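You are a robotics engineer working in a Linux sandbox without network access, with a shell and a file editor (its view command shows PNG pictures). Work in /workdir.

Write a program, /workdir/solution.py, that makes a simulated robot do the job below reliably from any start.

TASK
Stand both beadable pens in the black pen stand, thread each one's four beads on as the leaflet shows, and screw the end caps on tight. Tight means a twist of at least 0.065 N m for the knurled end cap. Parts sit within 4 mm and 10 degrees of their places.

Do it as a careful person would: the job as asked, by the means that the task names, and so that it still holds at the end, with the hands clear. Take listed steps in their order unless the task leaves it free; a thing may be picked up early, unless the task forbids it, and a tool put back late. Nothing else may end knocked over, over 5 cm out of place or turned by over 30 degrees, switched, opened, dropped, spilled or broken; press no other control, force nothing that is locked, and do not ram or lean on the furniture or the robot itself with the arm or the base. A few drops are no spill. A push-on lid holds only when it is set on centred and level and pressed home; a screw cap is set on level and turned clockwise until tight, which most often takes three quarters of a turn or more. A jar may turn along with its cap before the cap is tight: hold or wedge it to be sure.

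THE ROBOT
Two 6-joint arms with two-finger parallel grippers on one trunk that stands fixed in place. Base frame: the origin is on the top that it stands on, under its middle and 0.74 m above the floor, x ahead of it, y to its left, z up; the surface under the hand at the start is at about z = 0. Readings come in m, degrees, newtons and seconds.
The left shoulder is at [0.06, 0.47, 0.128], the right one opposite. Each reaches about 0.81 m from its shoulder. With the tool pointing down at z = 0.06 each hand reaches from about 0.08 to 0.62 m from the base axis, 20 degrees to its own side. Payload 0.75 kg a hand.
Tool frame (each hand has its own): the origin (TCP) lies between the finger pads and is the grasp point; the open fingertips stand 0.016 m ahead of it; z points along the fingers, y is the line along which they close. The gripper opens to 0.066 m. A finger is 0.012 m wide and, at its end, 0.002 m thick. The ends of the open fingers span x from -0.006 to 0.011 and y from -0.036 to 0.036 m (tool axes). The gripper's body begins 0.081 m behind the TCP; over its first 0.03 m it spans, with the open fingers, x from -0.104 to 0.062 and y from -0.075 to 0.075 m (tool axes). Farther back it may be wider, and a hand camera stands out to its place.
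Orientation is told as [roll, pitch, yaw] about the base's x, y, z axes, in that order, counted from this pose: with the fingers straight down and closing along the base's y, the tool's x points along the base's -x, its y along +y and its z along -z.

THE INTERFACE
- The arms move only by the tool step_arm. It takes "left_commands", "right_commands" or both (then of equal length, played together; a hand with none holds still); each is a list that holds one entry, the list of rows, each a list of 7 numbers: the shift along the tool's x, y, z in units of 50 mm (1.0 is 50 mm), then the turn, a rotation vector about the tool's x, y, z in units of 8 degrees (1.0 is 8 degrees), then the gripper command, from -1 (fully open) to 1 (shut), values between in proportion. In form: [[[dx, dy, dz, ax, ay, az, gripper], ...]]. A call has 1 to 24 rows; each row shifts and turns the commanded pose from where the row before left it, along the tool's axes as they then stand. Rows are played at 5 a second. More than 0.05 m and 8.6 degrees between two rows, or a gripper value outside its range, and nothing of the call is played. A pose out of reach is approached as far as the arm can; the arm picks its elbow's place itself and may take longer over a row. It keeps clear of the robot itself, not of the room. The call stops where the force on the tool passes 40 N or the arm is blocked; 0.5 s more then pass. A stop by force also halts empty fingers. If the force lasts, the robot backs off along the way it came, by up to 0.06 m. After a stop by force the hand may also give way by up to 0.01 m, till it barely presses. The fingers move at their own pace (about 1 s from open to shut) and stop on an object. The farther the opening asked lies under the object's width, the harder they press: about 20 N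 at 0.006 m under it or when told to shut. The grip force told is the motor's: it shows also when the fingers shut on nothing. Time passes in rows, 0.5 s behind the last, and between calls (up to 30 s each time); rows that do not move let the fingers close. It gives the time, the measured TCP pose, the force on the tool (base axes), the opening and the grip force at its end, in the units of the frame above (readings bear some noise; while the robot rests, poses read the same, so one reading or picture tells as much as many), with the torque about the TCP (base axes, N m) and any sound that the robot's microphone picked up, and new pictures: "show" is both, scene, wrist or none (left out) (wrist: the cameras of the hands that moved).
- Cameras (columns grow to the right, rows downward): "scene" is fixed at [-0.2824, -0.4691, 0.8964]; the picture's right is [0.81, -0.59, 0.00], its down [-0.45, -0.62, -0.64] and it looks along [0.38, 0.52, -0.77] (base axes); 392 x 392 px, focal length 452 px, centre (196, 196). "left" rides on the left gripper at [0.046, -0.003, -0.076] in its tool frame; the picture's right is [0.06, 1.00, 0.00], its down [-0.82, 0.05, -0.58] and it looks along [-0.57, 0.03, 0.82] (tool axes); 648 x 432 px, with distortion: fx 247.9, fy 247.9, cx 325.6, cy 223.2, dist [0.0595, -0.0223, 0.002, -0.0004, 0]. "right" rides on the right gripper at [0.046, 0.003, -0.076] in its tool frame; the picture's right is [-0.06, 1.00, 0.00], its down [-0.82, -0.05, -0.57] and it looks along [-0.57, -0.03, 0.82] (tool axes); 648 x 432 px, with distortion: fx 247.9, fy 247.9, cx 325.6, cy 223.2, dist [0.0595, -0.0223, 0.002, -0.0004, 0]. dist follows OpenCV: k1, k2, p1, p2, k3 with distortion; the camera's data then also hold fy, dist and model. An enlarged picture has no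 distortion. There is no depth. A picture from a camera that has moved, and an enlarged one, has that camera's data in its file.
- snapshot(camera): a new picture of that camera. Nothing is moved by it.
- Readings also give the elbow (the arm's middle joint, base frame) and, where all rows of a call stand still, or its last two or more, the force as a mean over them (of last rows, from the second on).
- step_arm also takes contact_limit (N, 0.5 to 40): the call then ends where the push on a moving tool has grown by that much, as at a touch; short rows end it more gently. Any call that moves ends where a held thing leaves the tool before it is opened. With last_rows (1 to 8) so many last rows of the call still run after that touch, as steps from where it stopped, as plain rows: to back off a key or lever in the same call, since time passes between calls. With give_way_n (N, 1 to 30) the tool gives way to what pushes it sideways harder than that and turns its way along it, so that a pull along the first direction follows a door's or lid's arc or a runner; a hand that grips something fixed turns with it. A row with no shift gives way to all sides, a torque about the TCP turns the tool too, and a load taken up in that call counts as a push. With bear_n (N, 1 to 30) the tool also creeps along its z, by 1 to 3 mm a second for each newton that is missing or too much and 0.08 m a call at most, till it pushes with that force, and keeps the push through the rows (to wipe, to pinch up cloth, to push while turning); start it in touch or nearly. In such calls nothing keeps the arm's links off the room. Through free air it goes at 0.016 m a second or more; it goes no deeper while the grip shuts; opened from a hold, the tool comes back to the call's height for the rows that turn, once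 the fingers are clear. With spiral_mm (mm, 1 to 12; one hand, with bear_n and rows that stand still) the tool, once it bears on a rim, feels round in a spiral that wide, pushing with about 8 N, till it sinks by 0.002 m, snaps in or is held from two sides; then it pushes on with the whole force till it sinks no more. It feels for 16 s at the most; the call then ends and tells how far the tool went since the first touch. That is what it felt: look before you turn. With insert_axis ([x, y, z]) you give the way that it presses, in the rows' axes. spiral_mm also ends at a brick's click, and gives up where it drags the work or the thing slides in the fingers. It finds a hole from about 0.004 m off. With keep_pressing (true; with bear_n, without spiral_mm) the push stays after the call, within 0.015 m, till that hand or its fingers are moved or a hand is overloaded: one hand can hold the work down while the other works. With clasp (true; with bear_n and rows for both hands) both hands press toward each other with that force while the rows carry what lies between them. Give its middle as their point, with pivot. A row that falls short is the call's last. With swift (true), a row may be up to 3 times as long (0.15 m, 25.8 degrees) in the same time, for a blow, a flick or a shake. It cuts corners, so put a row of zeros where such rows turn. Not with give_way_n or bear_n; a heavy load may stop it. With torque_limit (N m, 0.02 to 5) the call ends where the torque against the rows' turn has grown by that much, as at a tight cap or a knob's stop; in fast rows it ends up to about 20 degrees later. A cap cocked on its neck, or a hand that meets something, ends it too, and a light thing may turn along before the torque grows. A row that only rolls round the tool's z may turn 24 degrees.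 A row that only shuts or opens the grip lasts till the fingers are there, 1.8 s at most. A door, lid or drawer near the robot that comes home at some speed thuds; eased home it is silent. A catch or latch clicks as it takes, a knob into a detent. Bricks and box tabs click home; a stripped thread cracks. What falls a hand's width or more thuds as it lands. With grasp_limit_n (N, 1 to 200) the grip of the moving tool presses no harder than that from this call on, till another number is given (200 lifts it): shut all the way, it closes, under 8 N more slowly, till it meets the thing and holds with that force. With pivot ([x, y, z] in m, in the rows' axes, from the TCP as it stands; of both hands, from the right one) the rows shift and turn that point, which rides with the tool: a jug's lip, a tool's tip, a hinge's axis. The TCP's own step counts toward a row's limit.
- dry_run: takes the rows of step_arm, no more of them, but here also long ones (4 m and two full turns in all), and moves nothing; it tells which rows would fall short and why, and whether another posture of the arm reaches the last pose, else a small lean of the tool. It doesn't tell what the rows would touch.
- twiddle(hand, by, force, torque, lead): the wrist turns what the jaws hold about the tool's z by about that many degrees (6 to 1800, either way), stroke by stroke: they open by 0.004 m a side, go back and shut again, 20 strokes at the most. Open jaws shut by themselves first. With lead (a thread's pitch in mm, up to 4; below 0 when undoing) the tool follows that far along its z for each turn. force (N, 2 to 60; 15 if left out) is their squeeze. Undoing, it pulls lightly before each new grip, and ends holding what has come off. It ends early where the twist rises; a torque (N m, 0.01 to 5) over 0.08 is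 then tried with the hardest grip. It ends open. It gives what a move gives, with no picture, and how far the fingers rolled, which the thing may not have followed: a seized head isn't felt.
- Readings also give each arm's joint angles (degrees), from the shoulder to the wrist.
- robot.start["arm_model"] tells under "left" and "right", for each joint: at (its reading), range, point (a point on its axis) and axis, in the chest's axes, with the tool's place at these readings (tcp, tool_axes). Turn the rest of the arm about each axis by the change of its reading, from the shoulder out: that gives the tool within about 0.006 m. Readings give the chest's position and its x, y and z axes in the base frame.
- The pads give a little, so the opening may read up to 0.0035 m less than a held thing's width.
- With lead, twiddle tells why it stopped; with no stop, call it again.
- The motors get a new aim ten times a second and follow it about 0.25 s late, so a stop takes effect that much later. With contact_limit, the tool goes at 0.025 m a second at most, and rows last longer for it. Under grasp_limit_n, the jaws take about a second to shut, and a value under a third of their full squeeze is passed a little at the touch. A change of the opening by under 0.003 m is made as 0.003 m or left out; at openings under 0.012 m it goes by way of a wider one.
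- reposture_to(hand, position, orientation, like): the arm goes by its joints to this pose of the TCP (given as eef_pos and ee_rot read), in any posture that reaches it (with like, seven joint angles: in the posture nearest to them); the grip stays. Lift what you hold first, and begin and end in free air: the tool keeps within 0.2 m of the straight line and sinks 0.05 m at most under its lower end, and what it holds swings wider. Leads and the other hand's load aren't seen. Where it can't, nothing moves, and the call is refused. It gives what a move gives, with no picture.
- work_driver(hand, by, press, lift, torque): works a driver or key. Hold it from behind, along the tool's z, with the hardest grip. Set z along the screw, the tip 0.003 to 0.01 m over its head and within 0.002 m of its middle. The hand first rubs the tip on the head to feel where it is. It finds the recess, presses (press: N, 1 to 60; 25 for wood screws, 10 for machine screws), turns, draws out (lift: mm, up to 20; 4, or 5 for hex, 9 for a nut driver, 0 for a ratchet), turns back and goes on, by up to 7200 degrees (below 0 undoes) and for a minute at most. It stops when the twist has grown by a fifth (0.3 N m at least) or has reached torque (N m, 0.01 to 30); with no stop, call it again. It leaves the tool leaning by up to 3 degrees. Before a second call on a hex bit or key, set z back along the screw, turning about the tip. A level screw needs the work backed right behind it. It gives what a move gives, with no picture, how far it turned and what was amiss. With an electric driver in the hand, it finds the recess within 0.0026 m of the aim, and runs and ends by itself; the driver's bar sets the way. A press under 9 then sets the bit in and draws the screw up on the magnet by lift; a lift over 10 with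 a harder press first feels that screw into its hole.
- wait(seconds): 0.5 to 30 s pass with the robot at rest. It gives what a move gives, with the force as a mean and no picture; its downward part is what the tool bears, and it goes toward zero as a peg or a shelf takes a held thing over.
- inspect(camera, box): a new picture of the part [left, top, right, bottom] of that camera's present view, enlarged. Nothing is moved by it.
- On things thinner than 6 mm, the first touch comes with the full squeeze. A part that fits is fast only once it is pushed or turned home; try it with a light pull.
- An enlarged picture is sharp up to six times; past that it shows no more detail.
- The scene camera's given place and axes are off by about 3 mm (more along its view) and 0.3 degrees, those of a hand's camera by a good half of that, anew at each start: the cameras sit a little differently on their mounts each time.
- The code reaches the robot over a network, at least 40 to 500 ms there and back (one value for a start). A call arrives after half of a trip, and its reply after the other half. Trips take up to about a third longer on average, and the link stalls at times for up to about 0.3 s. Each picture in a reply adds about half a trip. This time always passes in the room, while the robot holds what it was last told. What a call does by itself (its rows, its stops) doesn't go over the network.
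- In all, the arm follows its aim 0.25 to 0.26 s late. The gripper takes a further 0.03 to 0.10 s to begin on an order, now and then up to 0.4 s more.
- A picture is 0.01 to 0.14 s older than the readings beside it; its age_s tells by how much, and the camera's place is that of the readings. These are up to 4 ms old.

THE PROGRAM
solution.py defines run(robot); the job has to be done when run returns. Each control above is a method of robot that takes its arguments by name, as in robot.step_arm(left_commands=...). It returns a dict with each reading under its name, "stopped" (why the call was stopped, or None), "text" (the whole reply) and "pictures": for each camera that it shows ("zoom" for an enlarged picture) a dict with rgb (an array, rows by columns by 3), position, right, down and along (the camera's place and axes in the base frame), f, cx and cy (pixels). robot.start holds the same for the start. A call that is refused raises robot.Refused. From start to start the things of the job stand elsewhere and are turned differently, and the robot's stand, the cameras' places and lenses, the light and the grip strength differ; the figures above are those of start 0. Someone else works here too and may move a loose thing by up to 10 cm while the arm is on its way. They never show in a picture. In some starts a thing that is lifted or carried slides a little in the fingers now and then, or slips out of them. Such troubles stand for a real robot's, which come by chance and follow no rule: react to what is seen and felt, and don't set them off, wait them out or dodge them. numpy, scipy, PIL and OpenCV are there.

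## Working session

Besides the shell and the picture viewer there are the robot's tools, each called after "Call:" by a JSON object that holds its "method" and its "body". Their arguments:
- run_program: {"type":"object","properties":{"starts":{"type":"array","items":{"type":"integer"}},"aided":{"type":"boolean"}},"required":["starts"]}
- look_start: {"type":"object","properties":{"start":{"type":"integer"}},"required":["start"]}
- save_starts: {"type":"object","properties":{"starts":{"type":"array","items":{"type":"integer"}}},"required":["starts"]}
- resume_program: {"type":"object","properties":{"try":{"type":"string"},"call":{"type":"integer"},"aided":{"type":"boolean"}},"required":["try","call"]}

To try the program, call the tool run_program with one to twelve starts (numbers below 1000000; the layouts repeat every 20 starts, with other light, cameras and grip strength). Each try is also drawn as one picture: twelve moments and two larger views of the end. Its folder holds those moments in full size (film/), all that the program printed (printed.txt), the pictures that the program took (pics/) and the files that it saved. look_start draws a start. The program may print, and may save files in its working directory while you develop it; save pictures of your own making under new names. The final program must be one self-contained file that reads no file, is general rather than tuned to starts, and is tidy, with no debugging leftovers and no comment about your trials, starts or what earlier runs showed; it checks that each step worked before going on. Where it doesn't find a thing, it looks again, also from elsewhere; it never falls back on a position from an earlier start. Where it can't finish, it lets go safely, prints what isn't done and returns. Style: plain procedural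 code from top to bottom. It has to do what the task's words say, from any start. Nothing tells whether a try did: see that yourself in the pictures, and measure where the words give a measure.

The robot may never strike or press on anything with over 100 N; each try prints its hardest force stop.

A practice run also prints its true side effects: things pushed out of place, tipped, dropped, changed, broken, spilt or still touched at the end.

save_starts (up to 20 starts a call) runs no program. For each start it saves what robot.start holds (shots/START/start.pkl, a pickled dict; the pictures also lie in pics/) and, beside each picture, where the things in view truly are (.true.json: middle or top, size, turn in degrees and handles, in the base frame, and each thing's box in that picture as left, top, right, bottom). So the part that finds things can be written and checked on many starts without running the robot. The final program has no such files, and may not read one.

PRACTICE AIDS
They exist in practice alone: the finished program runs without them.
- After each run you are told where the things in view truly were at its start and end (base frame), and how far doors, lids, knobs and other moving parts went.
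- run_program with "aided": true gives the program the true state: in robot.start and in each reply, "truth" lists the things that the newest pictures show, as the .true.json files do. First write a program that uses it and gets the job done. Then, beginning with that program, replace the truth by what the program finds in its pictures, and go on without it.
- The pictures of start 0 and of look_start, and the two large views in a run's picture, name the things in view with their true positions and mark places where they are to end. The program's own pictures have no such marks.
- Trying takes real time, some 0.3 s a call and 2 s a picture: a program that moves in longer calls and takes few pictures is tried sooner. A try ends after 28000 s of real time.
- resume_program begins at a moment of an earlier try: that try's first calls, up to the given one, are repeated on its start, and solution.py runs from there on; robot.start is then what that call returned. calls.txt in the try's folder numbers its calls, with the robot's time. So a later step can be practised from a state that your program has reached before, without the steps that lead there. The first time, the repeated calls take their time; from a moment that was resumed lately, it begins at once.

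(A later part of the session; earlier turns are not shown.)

```bash
cd /workdir/dev; cat src/50_find.py; cat harness.py logs.py lib.py
```

```text
# Finding things. Colours are given as their shares of red, green and blue.

COLOURS = [("red", 0.65, 0.17), ("green", 0.24, 0.5), ("blue", 0.18, 0.27), ("purple", 0.36, 0.2), ("yellow", 0.51, 0.38),
           ("yellow", 0.41, 0.39), ("grey", 0.34, 0.34), ("grey", 0.42, 0.34), ("pink", 0.52, 0.22), ("teal", 0.13, 0.44)]
PARTS = {"red": ("red", "round"), "green": ("green", "round"), "blue": ("blue", "round"), "purple": ("purple", "round"),
         "yellow": ("yellow", "faceted"), "gold": ("yellow", "spacer"), "white": ("grey", "faceted"),
         "silver": ("grey", "spacer"), "cap": ("grey", "cap")}
LEAST_MATCH = {"round": 52, "faceted": 75, "spacer": 52, "cap": 56}
HALF_HEIGHT = {"round": 8 * MM, "faceted": 7 * MM, "spacer": 4 * MM, "cap": 7 * MM}
BARREL, BARREL_TOP, ROD_TIP, PEN_POINT = 18 * MM, 33 * MM, 96 * MM, -40 * MM


def colour_index(arm, rgb):
    balanced = (rgb + 1.0) / np.median(arm["greys"], 0)
    shares = balanced / balanced.sum(-1, keepdims=True)
    return norm(shares[..., None, :] - np.array([[r, g, 1 - r - g] for _, r, g in COLOURS])).argmin(-1)


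def colour_at(view, point, radius):
    """The name of the colour that shows round a point."""
    steps = np.linspace(-0.75, 0.75, 15) * radius * pixels_per_metre(view, point)
    rgb = sample(view["rgb"], project(view, point) + np.stack(np.meshgrid(steps, steps), -1)).reshape(-1, 3)
    true_to_life = rgb.max(1) < 245
    return COLOURS[colour_index(view["arm"], np.median(rgb[true_to_life] if true_to_life.mean() > 0.1 else rgb, 0))][0]


def stack_height(pen):
    return BARREL_TOP + sum(2 * HALF_HEIGHT[part["form"]] for part in pen["stack"])


def shape_of(thing):
    if thing["form"] != "pen":
        return SHAPES[thing["form"]]
    shape, height = SHAPES["pen"][:2], BARREL_TOP
    for part in thing["stack"]:
        body = lathe([(0.96 * r, h) for r, h in FACETED], (5.2,)) if part["form"] == "faceted" else SHAPES[part["form"]][0]
        shape = shape + [lifted(body, height + HALF_HEIGHT[part["form"]])]
        height += 2 * HALF_HEIGHT[part["form"]]
    if height < ROD_TIP:
        shape = shape + [lathe([(2, height / MM), (2, 95), (1, 96)])]
    return shape + ([] if thing["upright"] else [PEN_FOOT])


def lowest(thing, R):
    """How far the thing, so turned, reaches below its origin."""
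    return -min((part["corners"] @ R[2]).min() for part in shape_of(thing))


def settled(world, view, part, pose):
    """The pose moved along the line of sight to where the part rests on what is under it."""
    eye = view["camera"][0]
    point = pose[0]
    for _ in range(2):
        height = floor_under(world, point) + lowest(part, pose[1])
        point = eye + (pose[0] - eye) * (height - eye[2]) / (pose[0][2] - eye[2])
    return point, pose[1]


def spots_in(world, view, centre):
    """The places round a centre where something small stands out from all that is round it."""
    ring_steps = np.round(ring(7000, 0, 16)[:, :2]).astype(int)
    loose = [box for thing in world["pens"] for box in boxes_of(thing)]
    spots = []
    for level, hiding in ((0.011, floors(world)[3:]), (0.056, [])):
        grid = table_grid(centre, (0.44, 0.44), 2 * MM, level)
        pixels = project(view, grid)
        covered = {**view, "hidden": view["hidden"].copy()}
        for middle, R, half, rounding in hiding + fixtures(world) + loose:
            corners = spread((middle, R), np.vstack([rectangle(2000, 2000, z) for z in (-1000, 1000)]) * half)
            if ((corners - view["camera"][0]) @ view["camera"][1][:, 2]).max() > 0.05:
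                blot(view, covered["hidden"], corners, rounding + 1.5 * MM)
        seen = in_sight(covered, pixels) & (np.abs(floor_under(world, grid) - level) < 0.02)
        tone = np.log(sample(cv2.medianBlur(view["rgb"], 3), pixels) + np.float32(12))
        tone = np.dstack([tone[..., 1], 2.5 * (tone[..., 0] - tone[..., 1]), 2.5 * (tone[..., 2] - tone[..., 1])])
        weight = cv2.GaussianBlur(seen.astype(np.float32), (0, 0), 1.3)
        tone = cv2.GaussianBlur(cv2.medianBlur(tone, 3) * seen[..., None], (0, 0), 1.3) / (weight[..., None] + 1e-6)
        unlike = np.sort([np.where(np.roll(seen, step, (0, 1)), norm(tone - np.roll(tone, step, (0, 1))), 9) for step in ring_steps], 0)
        standing = cv2.GaussianBlur(np.where(seen & (unlike[8] < 9), unlike[1], 0), (0, 0), 1.2)
        peaks = (standing == cv2.dilate(standing, np.ones((7, 7)))) & (standing > 0.09)
        spots += list(zip(standing[peaks], grid[peaks]))
    return [spot for _, spot in sorted(spots, key=lambda spot: -spot[0])]


def weigh(view, point):
    """For each part of the colour that shows at a point, its match for each axis and the poses of those."""
    patch, colour = patch_of(view, point), colour_at(view, point, 6 * MM)
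    names = [name for name in PARTS if PARTS[name][0] == colour] if patch["seen"].mean() > 0.6 else []
    return {name: match_shape(patch, PARTS[name][1], AXES) for name in names}


def resting_bonus(name):
    """Parts mostly lie on an end, and caps also on their side."""
    return 8 * (AXES[:, 2] > 0.999) + 8 * (AXES[:, 2] < 0.01) * (name == "cap") - LEAST_MATCH[PARTS[name][1]]


def survey(robot, world, centre, lean):
    """Looks at the table round a centre, from the side that lean points to, and notes the parts that are new."""
    arm = employ(robot, world, nearer_arm(world, centre))
    if not go_and_face(robot, world, arm, centre, 0.32, lambda way, q: 4 * norm(way - unit(Z + lean))):
        return
    for spot in spots_in(world, look(robot, arm, centre, 0.16), centre)[:12]:
        if all(norm(part["pose"][0] - spot) > 13 * MM for part in world["parts"]):
            view = look(robot, arm, spot, 0.02)
            found = [((scores + resting_bonus(name)).max(), name, poses[(scores + resting_bonus(name)).argmax()])
                     for name, (scores, poses) in weigh(view, spot).items()]
            score, name, pose = max(found, key=lambda option: option[0], default=(-99, None, None))
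            note("spot", spot, name, score)
            if score > -8:
                part = {"name": name, "form": PARTS[name][1], "sure": False}
                world["parts"].append({**part, "pose": settled(world, view, part, pose)})


def hole_at(view, point, R):
    """Whether the end of a cap that lies at this point shows its dark hole."""
    middle, round_it = (np.median(sample(view["rgb"], project(view, spread((point, R), ring(radius, 0, 16)))[None]))
                        for radius in (1.2, 4.6))
    return middle < 0.55 * round_it


def examine(robot, world, part):
    """Looks at a part from near by, from as many sides as it takes to be sure of its name and its axis."""
    arm = employ(robot, world, nearer_arm(world, part["pose"][0]))
    totals, ways, misses = {}, [], 0

    def dislike(way, q):
        return 4 * (1 - abs(way @ part["pose"][1][:, 2])) + sum(3 * max(1 - norm(way - other) / 0.6, 0) for other in ways)

    while len(ways) < 5 and misses < 2 and go_and_face(robot, world, arm, part["pose"][0], 0.16, dislike):
        view = look(robot, arm, part["pose"][0], 0.02)
        ways.append(unit(view["camera"][0] - part["pose"][0]))
        weighed = weigh(view, part["pose"][0])
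        note("examine", part["name"], part["pose"], {n: (s + resting_bonus(n)).max() for n, (s, p) in weighed.items()})
        if all((scores + resting_bonus(name)).max() < 0 for name, (scores, _) in weighed.items()):
            misses += 1
            continue
        totals = {name: totals.get(name, 0) + scores + resting_bonus(name) for name, (scores, _) in weighed.items()}
        name = max(totals, key=lambda name: totals[name].max())
        best = totals[name].argmax()
        part.update(name=name, form=PARTS[name][1])
        pose = fit([view], shape_of(part), weighed[name][1][best], [2 * MM] * 3 + [0.03] * 3, 0.8 * MM)[0]
        point, R = pose
        part["pose"] = point, R if best else turn_between(R[:, 2], Z) @ R
        facing = ways[-1] @ R[:, 2]
        rivals = [totals[other] for other in totals if other != name] + [totals[name][np.abs(AXES @ AXES[best]) < np.cos(rad(30))]]
        if totals[name][best] - max(rival.max() for rival in rivals) > 10 and (abs(facing) > 0.55 or name != "cap"):
            if name == "cap" and hole_at(view, point + R[:, 2] * np.sign(facing) * 7 * MM, R) == (facing > 0):
                part["pose"] = point, part["pose"][1] @ DOWN
            part["sure"] = True
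            note("examined", name, part["pose"])
            return
    forget(world, part)


def forget(world, part):
    world["parts"] = [other for other in world["parts"] if other is not part]


def search_points(world, near):
    """Places to survey, and from which side: first round a point, then all over the table, then from other sides."""
    grid = [np.array([x, y, 0]) for x in (0.05, 0.2, 0.35) for y in np.arange(-0.45, 0.46, 0.18)]
    grid += [np.array([0.5, y, 0]) for y in (-0.45, -0.3, 0.3, 0.45)]
    points = [near * [1, 1, 0]] + sorted(grid, key=lambda point: norm(point - near))
    leans = [-0.35 * X, 0.35 * Y, -0.35 * Y, 0.3 * X]
    return ([(point, leans[k % 3]) for k, point in enumerate(points[:7])] + [(point, leans[k % 3 + 1]) for k, point in enumerate(points)] +
            [(point, leans[(k + 1) % 3]) for k, point in enumerate(points[7:])])


def locate(robot, world, name, near):
    """The loose part of that name that is nearest to a point, after as much looking as it takes; or None."""
    for place in [None, *search_points(world, near)]:
        if place:
            survey(robot, world, *place)
        alike = [part for part in world["parts"] if PARTS[part["name"]][0] == PARTS[name][0]]
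        for part in sorted(alike, key=lambda part: (part["name"] != name, norm(part["pose"][0] - near))):
            if not part["sure"]:
                examine(robot, world, part)
            if part["sure"] and part["name"] == name:
                return part
    return None


def sight_part(view, part, pose, spread_of_axis):
    """The part's exact pose near an expected one whose axis may be off by so many degrees; None if it isn't there."""
    axis = pose[1][:, 2]
    axes = AXES[AXES[:, 2] >= np.cos(rad(spread_of_axis)) - 1e-6] @ turn_between(Z, axis).T
    scores, poses = match_shape(patch_of(view, pose[0]), part["form"], axes)
    guess = poses[(scores - 40 * (1 - axes @ axis)).argmax()]
    doubt = [2 * MM] * 3 + [rad(1 + spread_of_axis / 8)] * 3
    found, share, _ = fit([view], shape_of(part), guess, doubt, 0.8 * MM)
    note("sight", part["name"], pose, found, scores.max(), share, colour_at(view, found[0], 6 * MM))
    there = scores.max() > 0.7 * LEAST_MATCH[part["form"]] and colour_at(view, found[0], 6 * MM) == PARTS[part["name"]][0]
    return found if there else None


def pen_points(pose, low=0.0, high=ROD_TIP):
    return spread(pose, np.outer([low, high], Z))


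def sight_pen(views, pen, pose, shift, lean):
    """The pen's exact pose near an expected one that may be off by a shift and a lean, with the share of its edges
    that was found; the share is 0 unless its barrel's colour shows."""
    shape, doubt = shape_of(pen), [shift, shift, shift / 2 if pen["upright"] else shift, rad(lean), rad(lean), rad(lean)]
    for reach in (4 * MM, 1.2 * MM):
        pose, share, _ = fit(views, shape, pose, doubt, reach)
    coloured = pen["stack"] or any(colour_at(view, spread(pose, Z * BARREL), 4 * MM) == pen["name"] for view in views)
    note("pen", pen["name"], len(views), shape, pose, share, coloured)
    return pose, share * bool(coloured)


def find_stand(world, views, centre, extent):
    guess, score = find_rectangle(views, (0.056, 0.14), 0.048, centre, extent, rad(np.arange(-60, 61, 3)))
    if score > 0.4:
        pose, share, _ = fit(views, STAND, guess, [0.01, 0.01, MM, 0.003, 0.003, 0.1], 8 * MM)
        note("stand", score, share, pose)
        if share > 0.4:
            move_stand(world, pose)
            return True
    return False


def move_stand(world, pose):
    world["stand"] = level_pose(*pose[0][:2], 0, turn_of(pose[1])[2])
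    for pen in world["pens"]:
        if pen["seated"]:
            pen["pose"] = seat_of(world, pen)


def seat_of(world, pen):
    return compose(world["stand"], (np.array([0, pen["hole"], 0.048]), np.eye(3)))


def refind_stand(robot, world, arm):
    """Looks for the stand anew, from three sides."""
    middle = np.mean([board[0] for board in world["boards"].values()], 0)
    centre, views = world["stand"][0] if world["stand"] else middle, []
    for lean in (-0.3 * X, 0.3 * Y, -0.3 * Y):
        if go_and_face(robot, world, arm, centre + Z * 0.15, 0.22, lambda way, q: 4 * norm(way - unit(Z + lean))):
            views.append(past_load(look(robot, arm)))
    return bool(views) and find_stand(world, views, centre, (0.3, 0.3))


# ---- development harness ----
import pickle as _pickle, time as _time
_LOG = []
def _strip(r):
    r = dict(r)
    if 'pictures' in r: r['pictures'] = {k: {a: b for a, b in c.items() if a != 'rgb'} | {'sum': int(c['rgb'][::7, ::7].sum())} for k, c in r['pictures'].items()}
    return r
class _Logged:
    def __init__(s, robot): s._r = robot; s.start = robot.start; s.Refused = robot.Refused; s.last = robot.start; s.truth = {}; _LOG.append(('start', {}, _strip(robot.start), 0.0))
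    def __getattr__(s, name):
        def call(**kw):
            r = getattr(s._r, name)(**kw); s.last = r
            _LOG.append((name, kw, _strip(r), _time.process_time())); return r
        return call
def note(*a): _LOG.append(('note', a, None, _time.process_time()))
_run = run
def run(robot):
    np.set_printoptions(precision=2, suppress=True, linewidth=200)
    try: _run(_Logged(robot))
    finally: _pickle.dump(_LOG, open('log.pkl', 'wb'))
import pickle, glob, numpy as np, cv2, os
np.set_printoptions(precision=2, suppress=True, linewidth=200)
def load(run):
    """log entries with a 'file' for each picture"""
    d = run if os.path.isdir(run) else '/workdir/runs/' + run
    if os.path.exists(d + '/log2.pkl'): return pickle.load(open(d + '/log2.pkl', 'rb'))
    L = pickle.load(open(d + '/log.pkl', 'rb'))
    files = {int(cv2.imread(f)[::7, ::7].sum()): os.path.abspath(f) for f in sorted(glob.glob(d + '/pics/*.png'))}
    for e in L:
        if e[2]:
            for c in e[2].get('pictures', {}).values(): c['file'] = files.get(c['sum'])
    pickle.dump(L, open(d + '/log2.pkl', 'wb'))
    return L
def filled(r):
    r = dict(r)
    if 'pictures' in r: r['pictures'] = {k: dict(c, rgb=cv2.imread(c['file'])[..., ::-1].copy()) for k, c in r['pictures'].items()}
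    return r
def sheet(ims, out='/workdir/tmp/m.png', cols=3, w=None, labels=None):
    if w: ims = [cv2.resize(i, (w, int(i.shape[0] * w / i.shape[1])), interpolation=cv2.INTER_AREA if i.shape[1] > w else cv2.INTER_CUBIC) for i in ims]
    H = max(i.shape[0] for i in ims); W = max(i.shape[1] for i in ims)
    M = np.zeros((H * ((len(ims) + cols - 1) // cols), W * cols, 3), np.uint8)
    for k, i in enumerate(ims):
        i = np.clip(i, 0, 255).astype(np.uint8)
        if i.ndim == 2: i = np.dstack([i] * 3)
        M[k // cols * H:k // cols * H + i.shape[0], k % cols * W:k % cols * W + i.shape[1]] = i
        if labels:
            for j, line in enumerate(str(labels[k]).split('\n')):
                for th, c in ((2, (0, 0, 0)), (1, (255, 255, 0))): cv2.putText(M, line, (k % cols * W + 2, k // cols * H + 10 + 11 * j), 0, 0.36, c, th, cv2.LINE_AA)
    cv2.imwrite(out, M[..., ::-1])
import glob, types, sys
from logs import *
src = ''.join(open(f).read() for f in sorted(glob.glob('/workdir/dev/src/*.py')))
open('/workdir/tmp/built.py', 'w').write(src)
exec(compile(src, '/workdir/tmp/built.py', 'exec'), globals())
def arms_of(L):
    robot = types.SimpleNamespace(start=L[0][2])
    return {n: new_arm(robot, n) for n in ('left', 'right')}
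def views_of(L, arms=None):
    """(index, last note, arm, picture entry) for each inspect, with the arms' readings kept up to date"""
    arms = arms or arms_of(L); tag = None
    for i, e in enumerate(L):
        if e[0] == 'note': tag = e[1]
        elif 'left_eef_pos' in e[2]:
            for a in arms.values(): take_readings(a, e[2])
        elif e[0] == 'inspect': yield i, tag, arms[e[1]['camera']], e[2]
def getview(arm, r): return view_of(arm, filled(r)['pictures']['zoom'])
def overlay(view, shape=None, pose=None, im=None, colour=(0, 255, 0), step=6, mask=False):
    im = (255 * (view['rgb'] / 255.) ** .8).astype(np.uint8) if im is None else im
    if mask: im[cv2.morphologyEx(view['hidden'], cv2.MORPH_GRADIENT, np.ones((2, 2))) > 0] = (255, 0, 255)
    if shape:
        for u in edges_of(view, shape, pose, step)[1]:
            if np.abs(u).max() < 2000: cv2.circle(im, tuple(np.round(u * 16).astype(int)), 12, colour, -1, cv2.LINE_AA, 4)
    return im
```

```bash
cd /workdir/dev; cat exp18.py; ls ../runs; cat an_cal.py an_parts.py
```

```text
import re
def rows_for(arm, poses):
    poses = [pose_at(arm, arm['aim']), *poses]
    moves = [compose(inverse(a), b) for a, b in zip(poses, poses[1:])]
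    return [[*map(float, p / 0.05), *map(float, deg(turn_of(R)) / 8), -1.0] for p, R in moves]
def run(robot):
    world = {"arms": [new_arm(robot, n) for n in ("left", "right")], "boards": {}, "stand": None, "leaflet": None, "things": [], "sightings": []}
    for arm in world['arms']:
        drive(robot, arm, [raised(arm, true_joints(arm), 0.32)])
    shown = 0
    for arm in world['arms']:
        employ(robot, world, arm)
        travel(robot, world, arm, (np.array([0.17, 0.22 * arm['side'], 0.25]), tool_turn(-70 * arm['side'], 0)))
        for z in (0.02, 0.1, 0.17, 0.25):
            for az in (0, 45, 90, 120):
                for dyaw in (0, 90, 170):
                    d = turn(Z * rad(az * arm['side'])) @ X
                    yaw = az * arm['side'] + 180 * -arm['side'] + dyaw * arm['side']
                    R = tool_turn(yaw, 0); radii = np.linspace(0.23, 0.02, 22)
                    poses = [(np.array([0.17, 0.2 * arm['side'], z]), R)] + [(d * r + Z * z, R) for r in radii]
                    try: text = robot.dry_run(**{arm['name'] + '_commands': [rows_for(arm, poses)]})['text']
                    except robot.Refused as e: text = 'refused ' + str(e)
                    note('dry', arm['name'], z, az, dyaw, poses, text)
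                    if shown < 2: print(text[:500]); shown += 1
    arm = world['arms'][1]
    p = arm['read'][0]
    r = robot.reposture_to(hand='right', position=[float(v) for v in p], orientation=[float(v) for v in Rotation.from_matrix(arm['read'][1] @ DOWN).as_euler('xyz', degrees=True)])
    print(p, r['right_eef_pos'], r['clock'], r['text'][-200:], pose_at(arm, arm['aim'])[0] * 1000)
002_start1
003_start1
004_start1
005_start1
006_start1
007_start1
008_start1
008_start21
009_start1
010_start2
011_start1
012_start1
013_start1
014_start1
015_start1
016_start1
017_start14
018_start9
019_start104
019_start107
019_start112
019_start115
019_start116
from lib import *
import time
RUNS=['019_start%d'%k for k in (104,107,112,115,116)]
def calibrate_log(L, ims=None, most=99):
    arms=arms_of(L); world={"arms":list(arms.values()),"boards":{},"sightings":[]}
    known=[e[1][1] for e in L if e[0]=='note' and e[1][0]=='known'][0]
    B={'left':known['bead boardTrue']['centre'],'right':known['bead boardFalse']['centre']}
    for i,tag,arm,r in views_of(L,arms):
        if tag[0]=='tips': sight_fingers(arm,[getview(arm,r)])
        if tag[0] in('first','cal'):
            v=getview(arm,r); n=len(world['sightings'])
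            name=arm['name'] if tag[0]=='first' else min(B,key=lambda k:norm(project(v,np.array(B[k]))-[324,216]))
            c=world['boards'][name][0] if name in world['boards'] else np.array([0.2,-0.04+0.19*arm['side'],0])
            sight_mat(world,v,name,c,(0.12,0.12) if name in world['boards'] else (0.36,0.24))
    return world,arms,known,B
def calibrated(run):
    f='/workdir/tmp/cal_%s.pkl'%run; L=load(run)
    if not os.path.exists(f):
        world,arms,known,B=calibrate_log(L); world['sightings']=[]; pickle.dump((world,arms,known,B),open(f,'wb'))
    return (L,*pickle.load(open(f,'rb')))
if __name__=='__main__':
  for run in RUNS:
    L=load(run); world,arms,known,B=calibrate_log(L)
    d=np.array([change_between(world['boards'][s['board']],compose(placed(s['view'])['camera'],s['pose'])) for s in world['sightings']])
    print(run,len(d),'rms',d[:,:3].std(0)*1000,deg(d[:,3:].std(0)),[((b[0]-B[n])[:2]*1000,deg(turn_of(b[1]))[2].round(2)) for n,b in world['boards'].items()])
    for a in arms.values(): c=change_between(a['drawn']['base'],a['base']); print('  ',deg(a['offset']),c[:3]*1000,deg(c[3:]))
from an_cal import *
def form_of(n): return 'cap' if 'cap' in n else n.split()[1]
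def truth_point(world,B,c):
    n='left' if c[1]>B['left'][1]-.19 else 'right'
    return spread(world['boards'][n],np.array(c)-np.r_[B[n][:2],0])
def cases(kinds=('near',)):
    for run in RUNS:
        L,world,arms,known,B=calibrated(run); G={}
        for i,tag,arm,r in views_of(L,arms):
            if tag[0] in kinds: G.setdefault(tag[1],(tag[2],[]))[1].append(getview(arm,r))
        for key,(t,vs) in G.items():
            if (run[-3:],key) in(('107','knurled end capFalse'),('112','purple round bead')): vs=vs[:-1]
            if (run[-3:],key)==('116','green round bead'): continue
            yield run[-3:],key,t,truth_point(world,B,t['centre']),vs
if __name__=='__main__':
    ims=[];labs=[]
    for run,key,t,c,vs in cases():
        if t['tilt'] or run not in sys.argv[1]: continue
        f=form_of(key); sh=SHAPES[f]; turns=[turn(Z*rad(a)) for a in (range(0,45,5) if f=='faceted' else [0])]
        for v in vs[-1:]:
            sc,pl=match_shape(patch_of(v,c),sh,turns); k=sc.argmax()
            pose,share,info=fit([v],sh,(pl[k],turns[k]),[2*MM]*3+[.002,.002,.1],1*MM)
            ray=unit(c-v['camera'][0]); print(run,key,sc.max().round(),round(share,2),(pose[0]-c)*1000,'depth',round((pose[0]-c)@ray*1000,1))
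            u=project(v,pose[0]); big=dict(v,f=v['f']*2,centre=(v['centre']-u)*2+160); big['rgb']=cv2.warpAffine(v['rgb'],np.array([[2,0,160-2*u[0]],[0,2,160-2*u[1]]]),(320,320),flags=cv2.INTER_CUBIC)
            ims.append(overlay(big,sh,pose,step=9,colour=(0,255,255))); labs.append(run+key[:8])
    sheet(ims[:16],cols=4,labels=labs)
```

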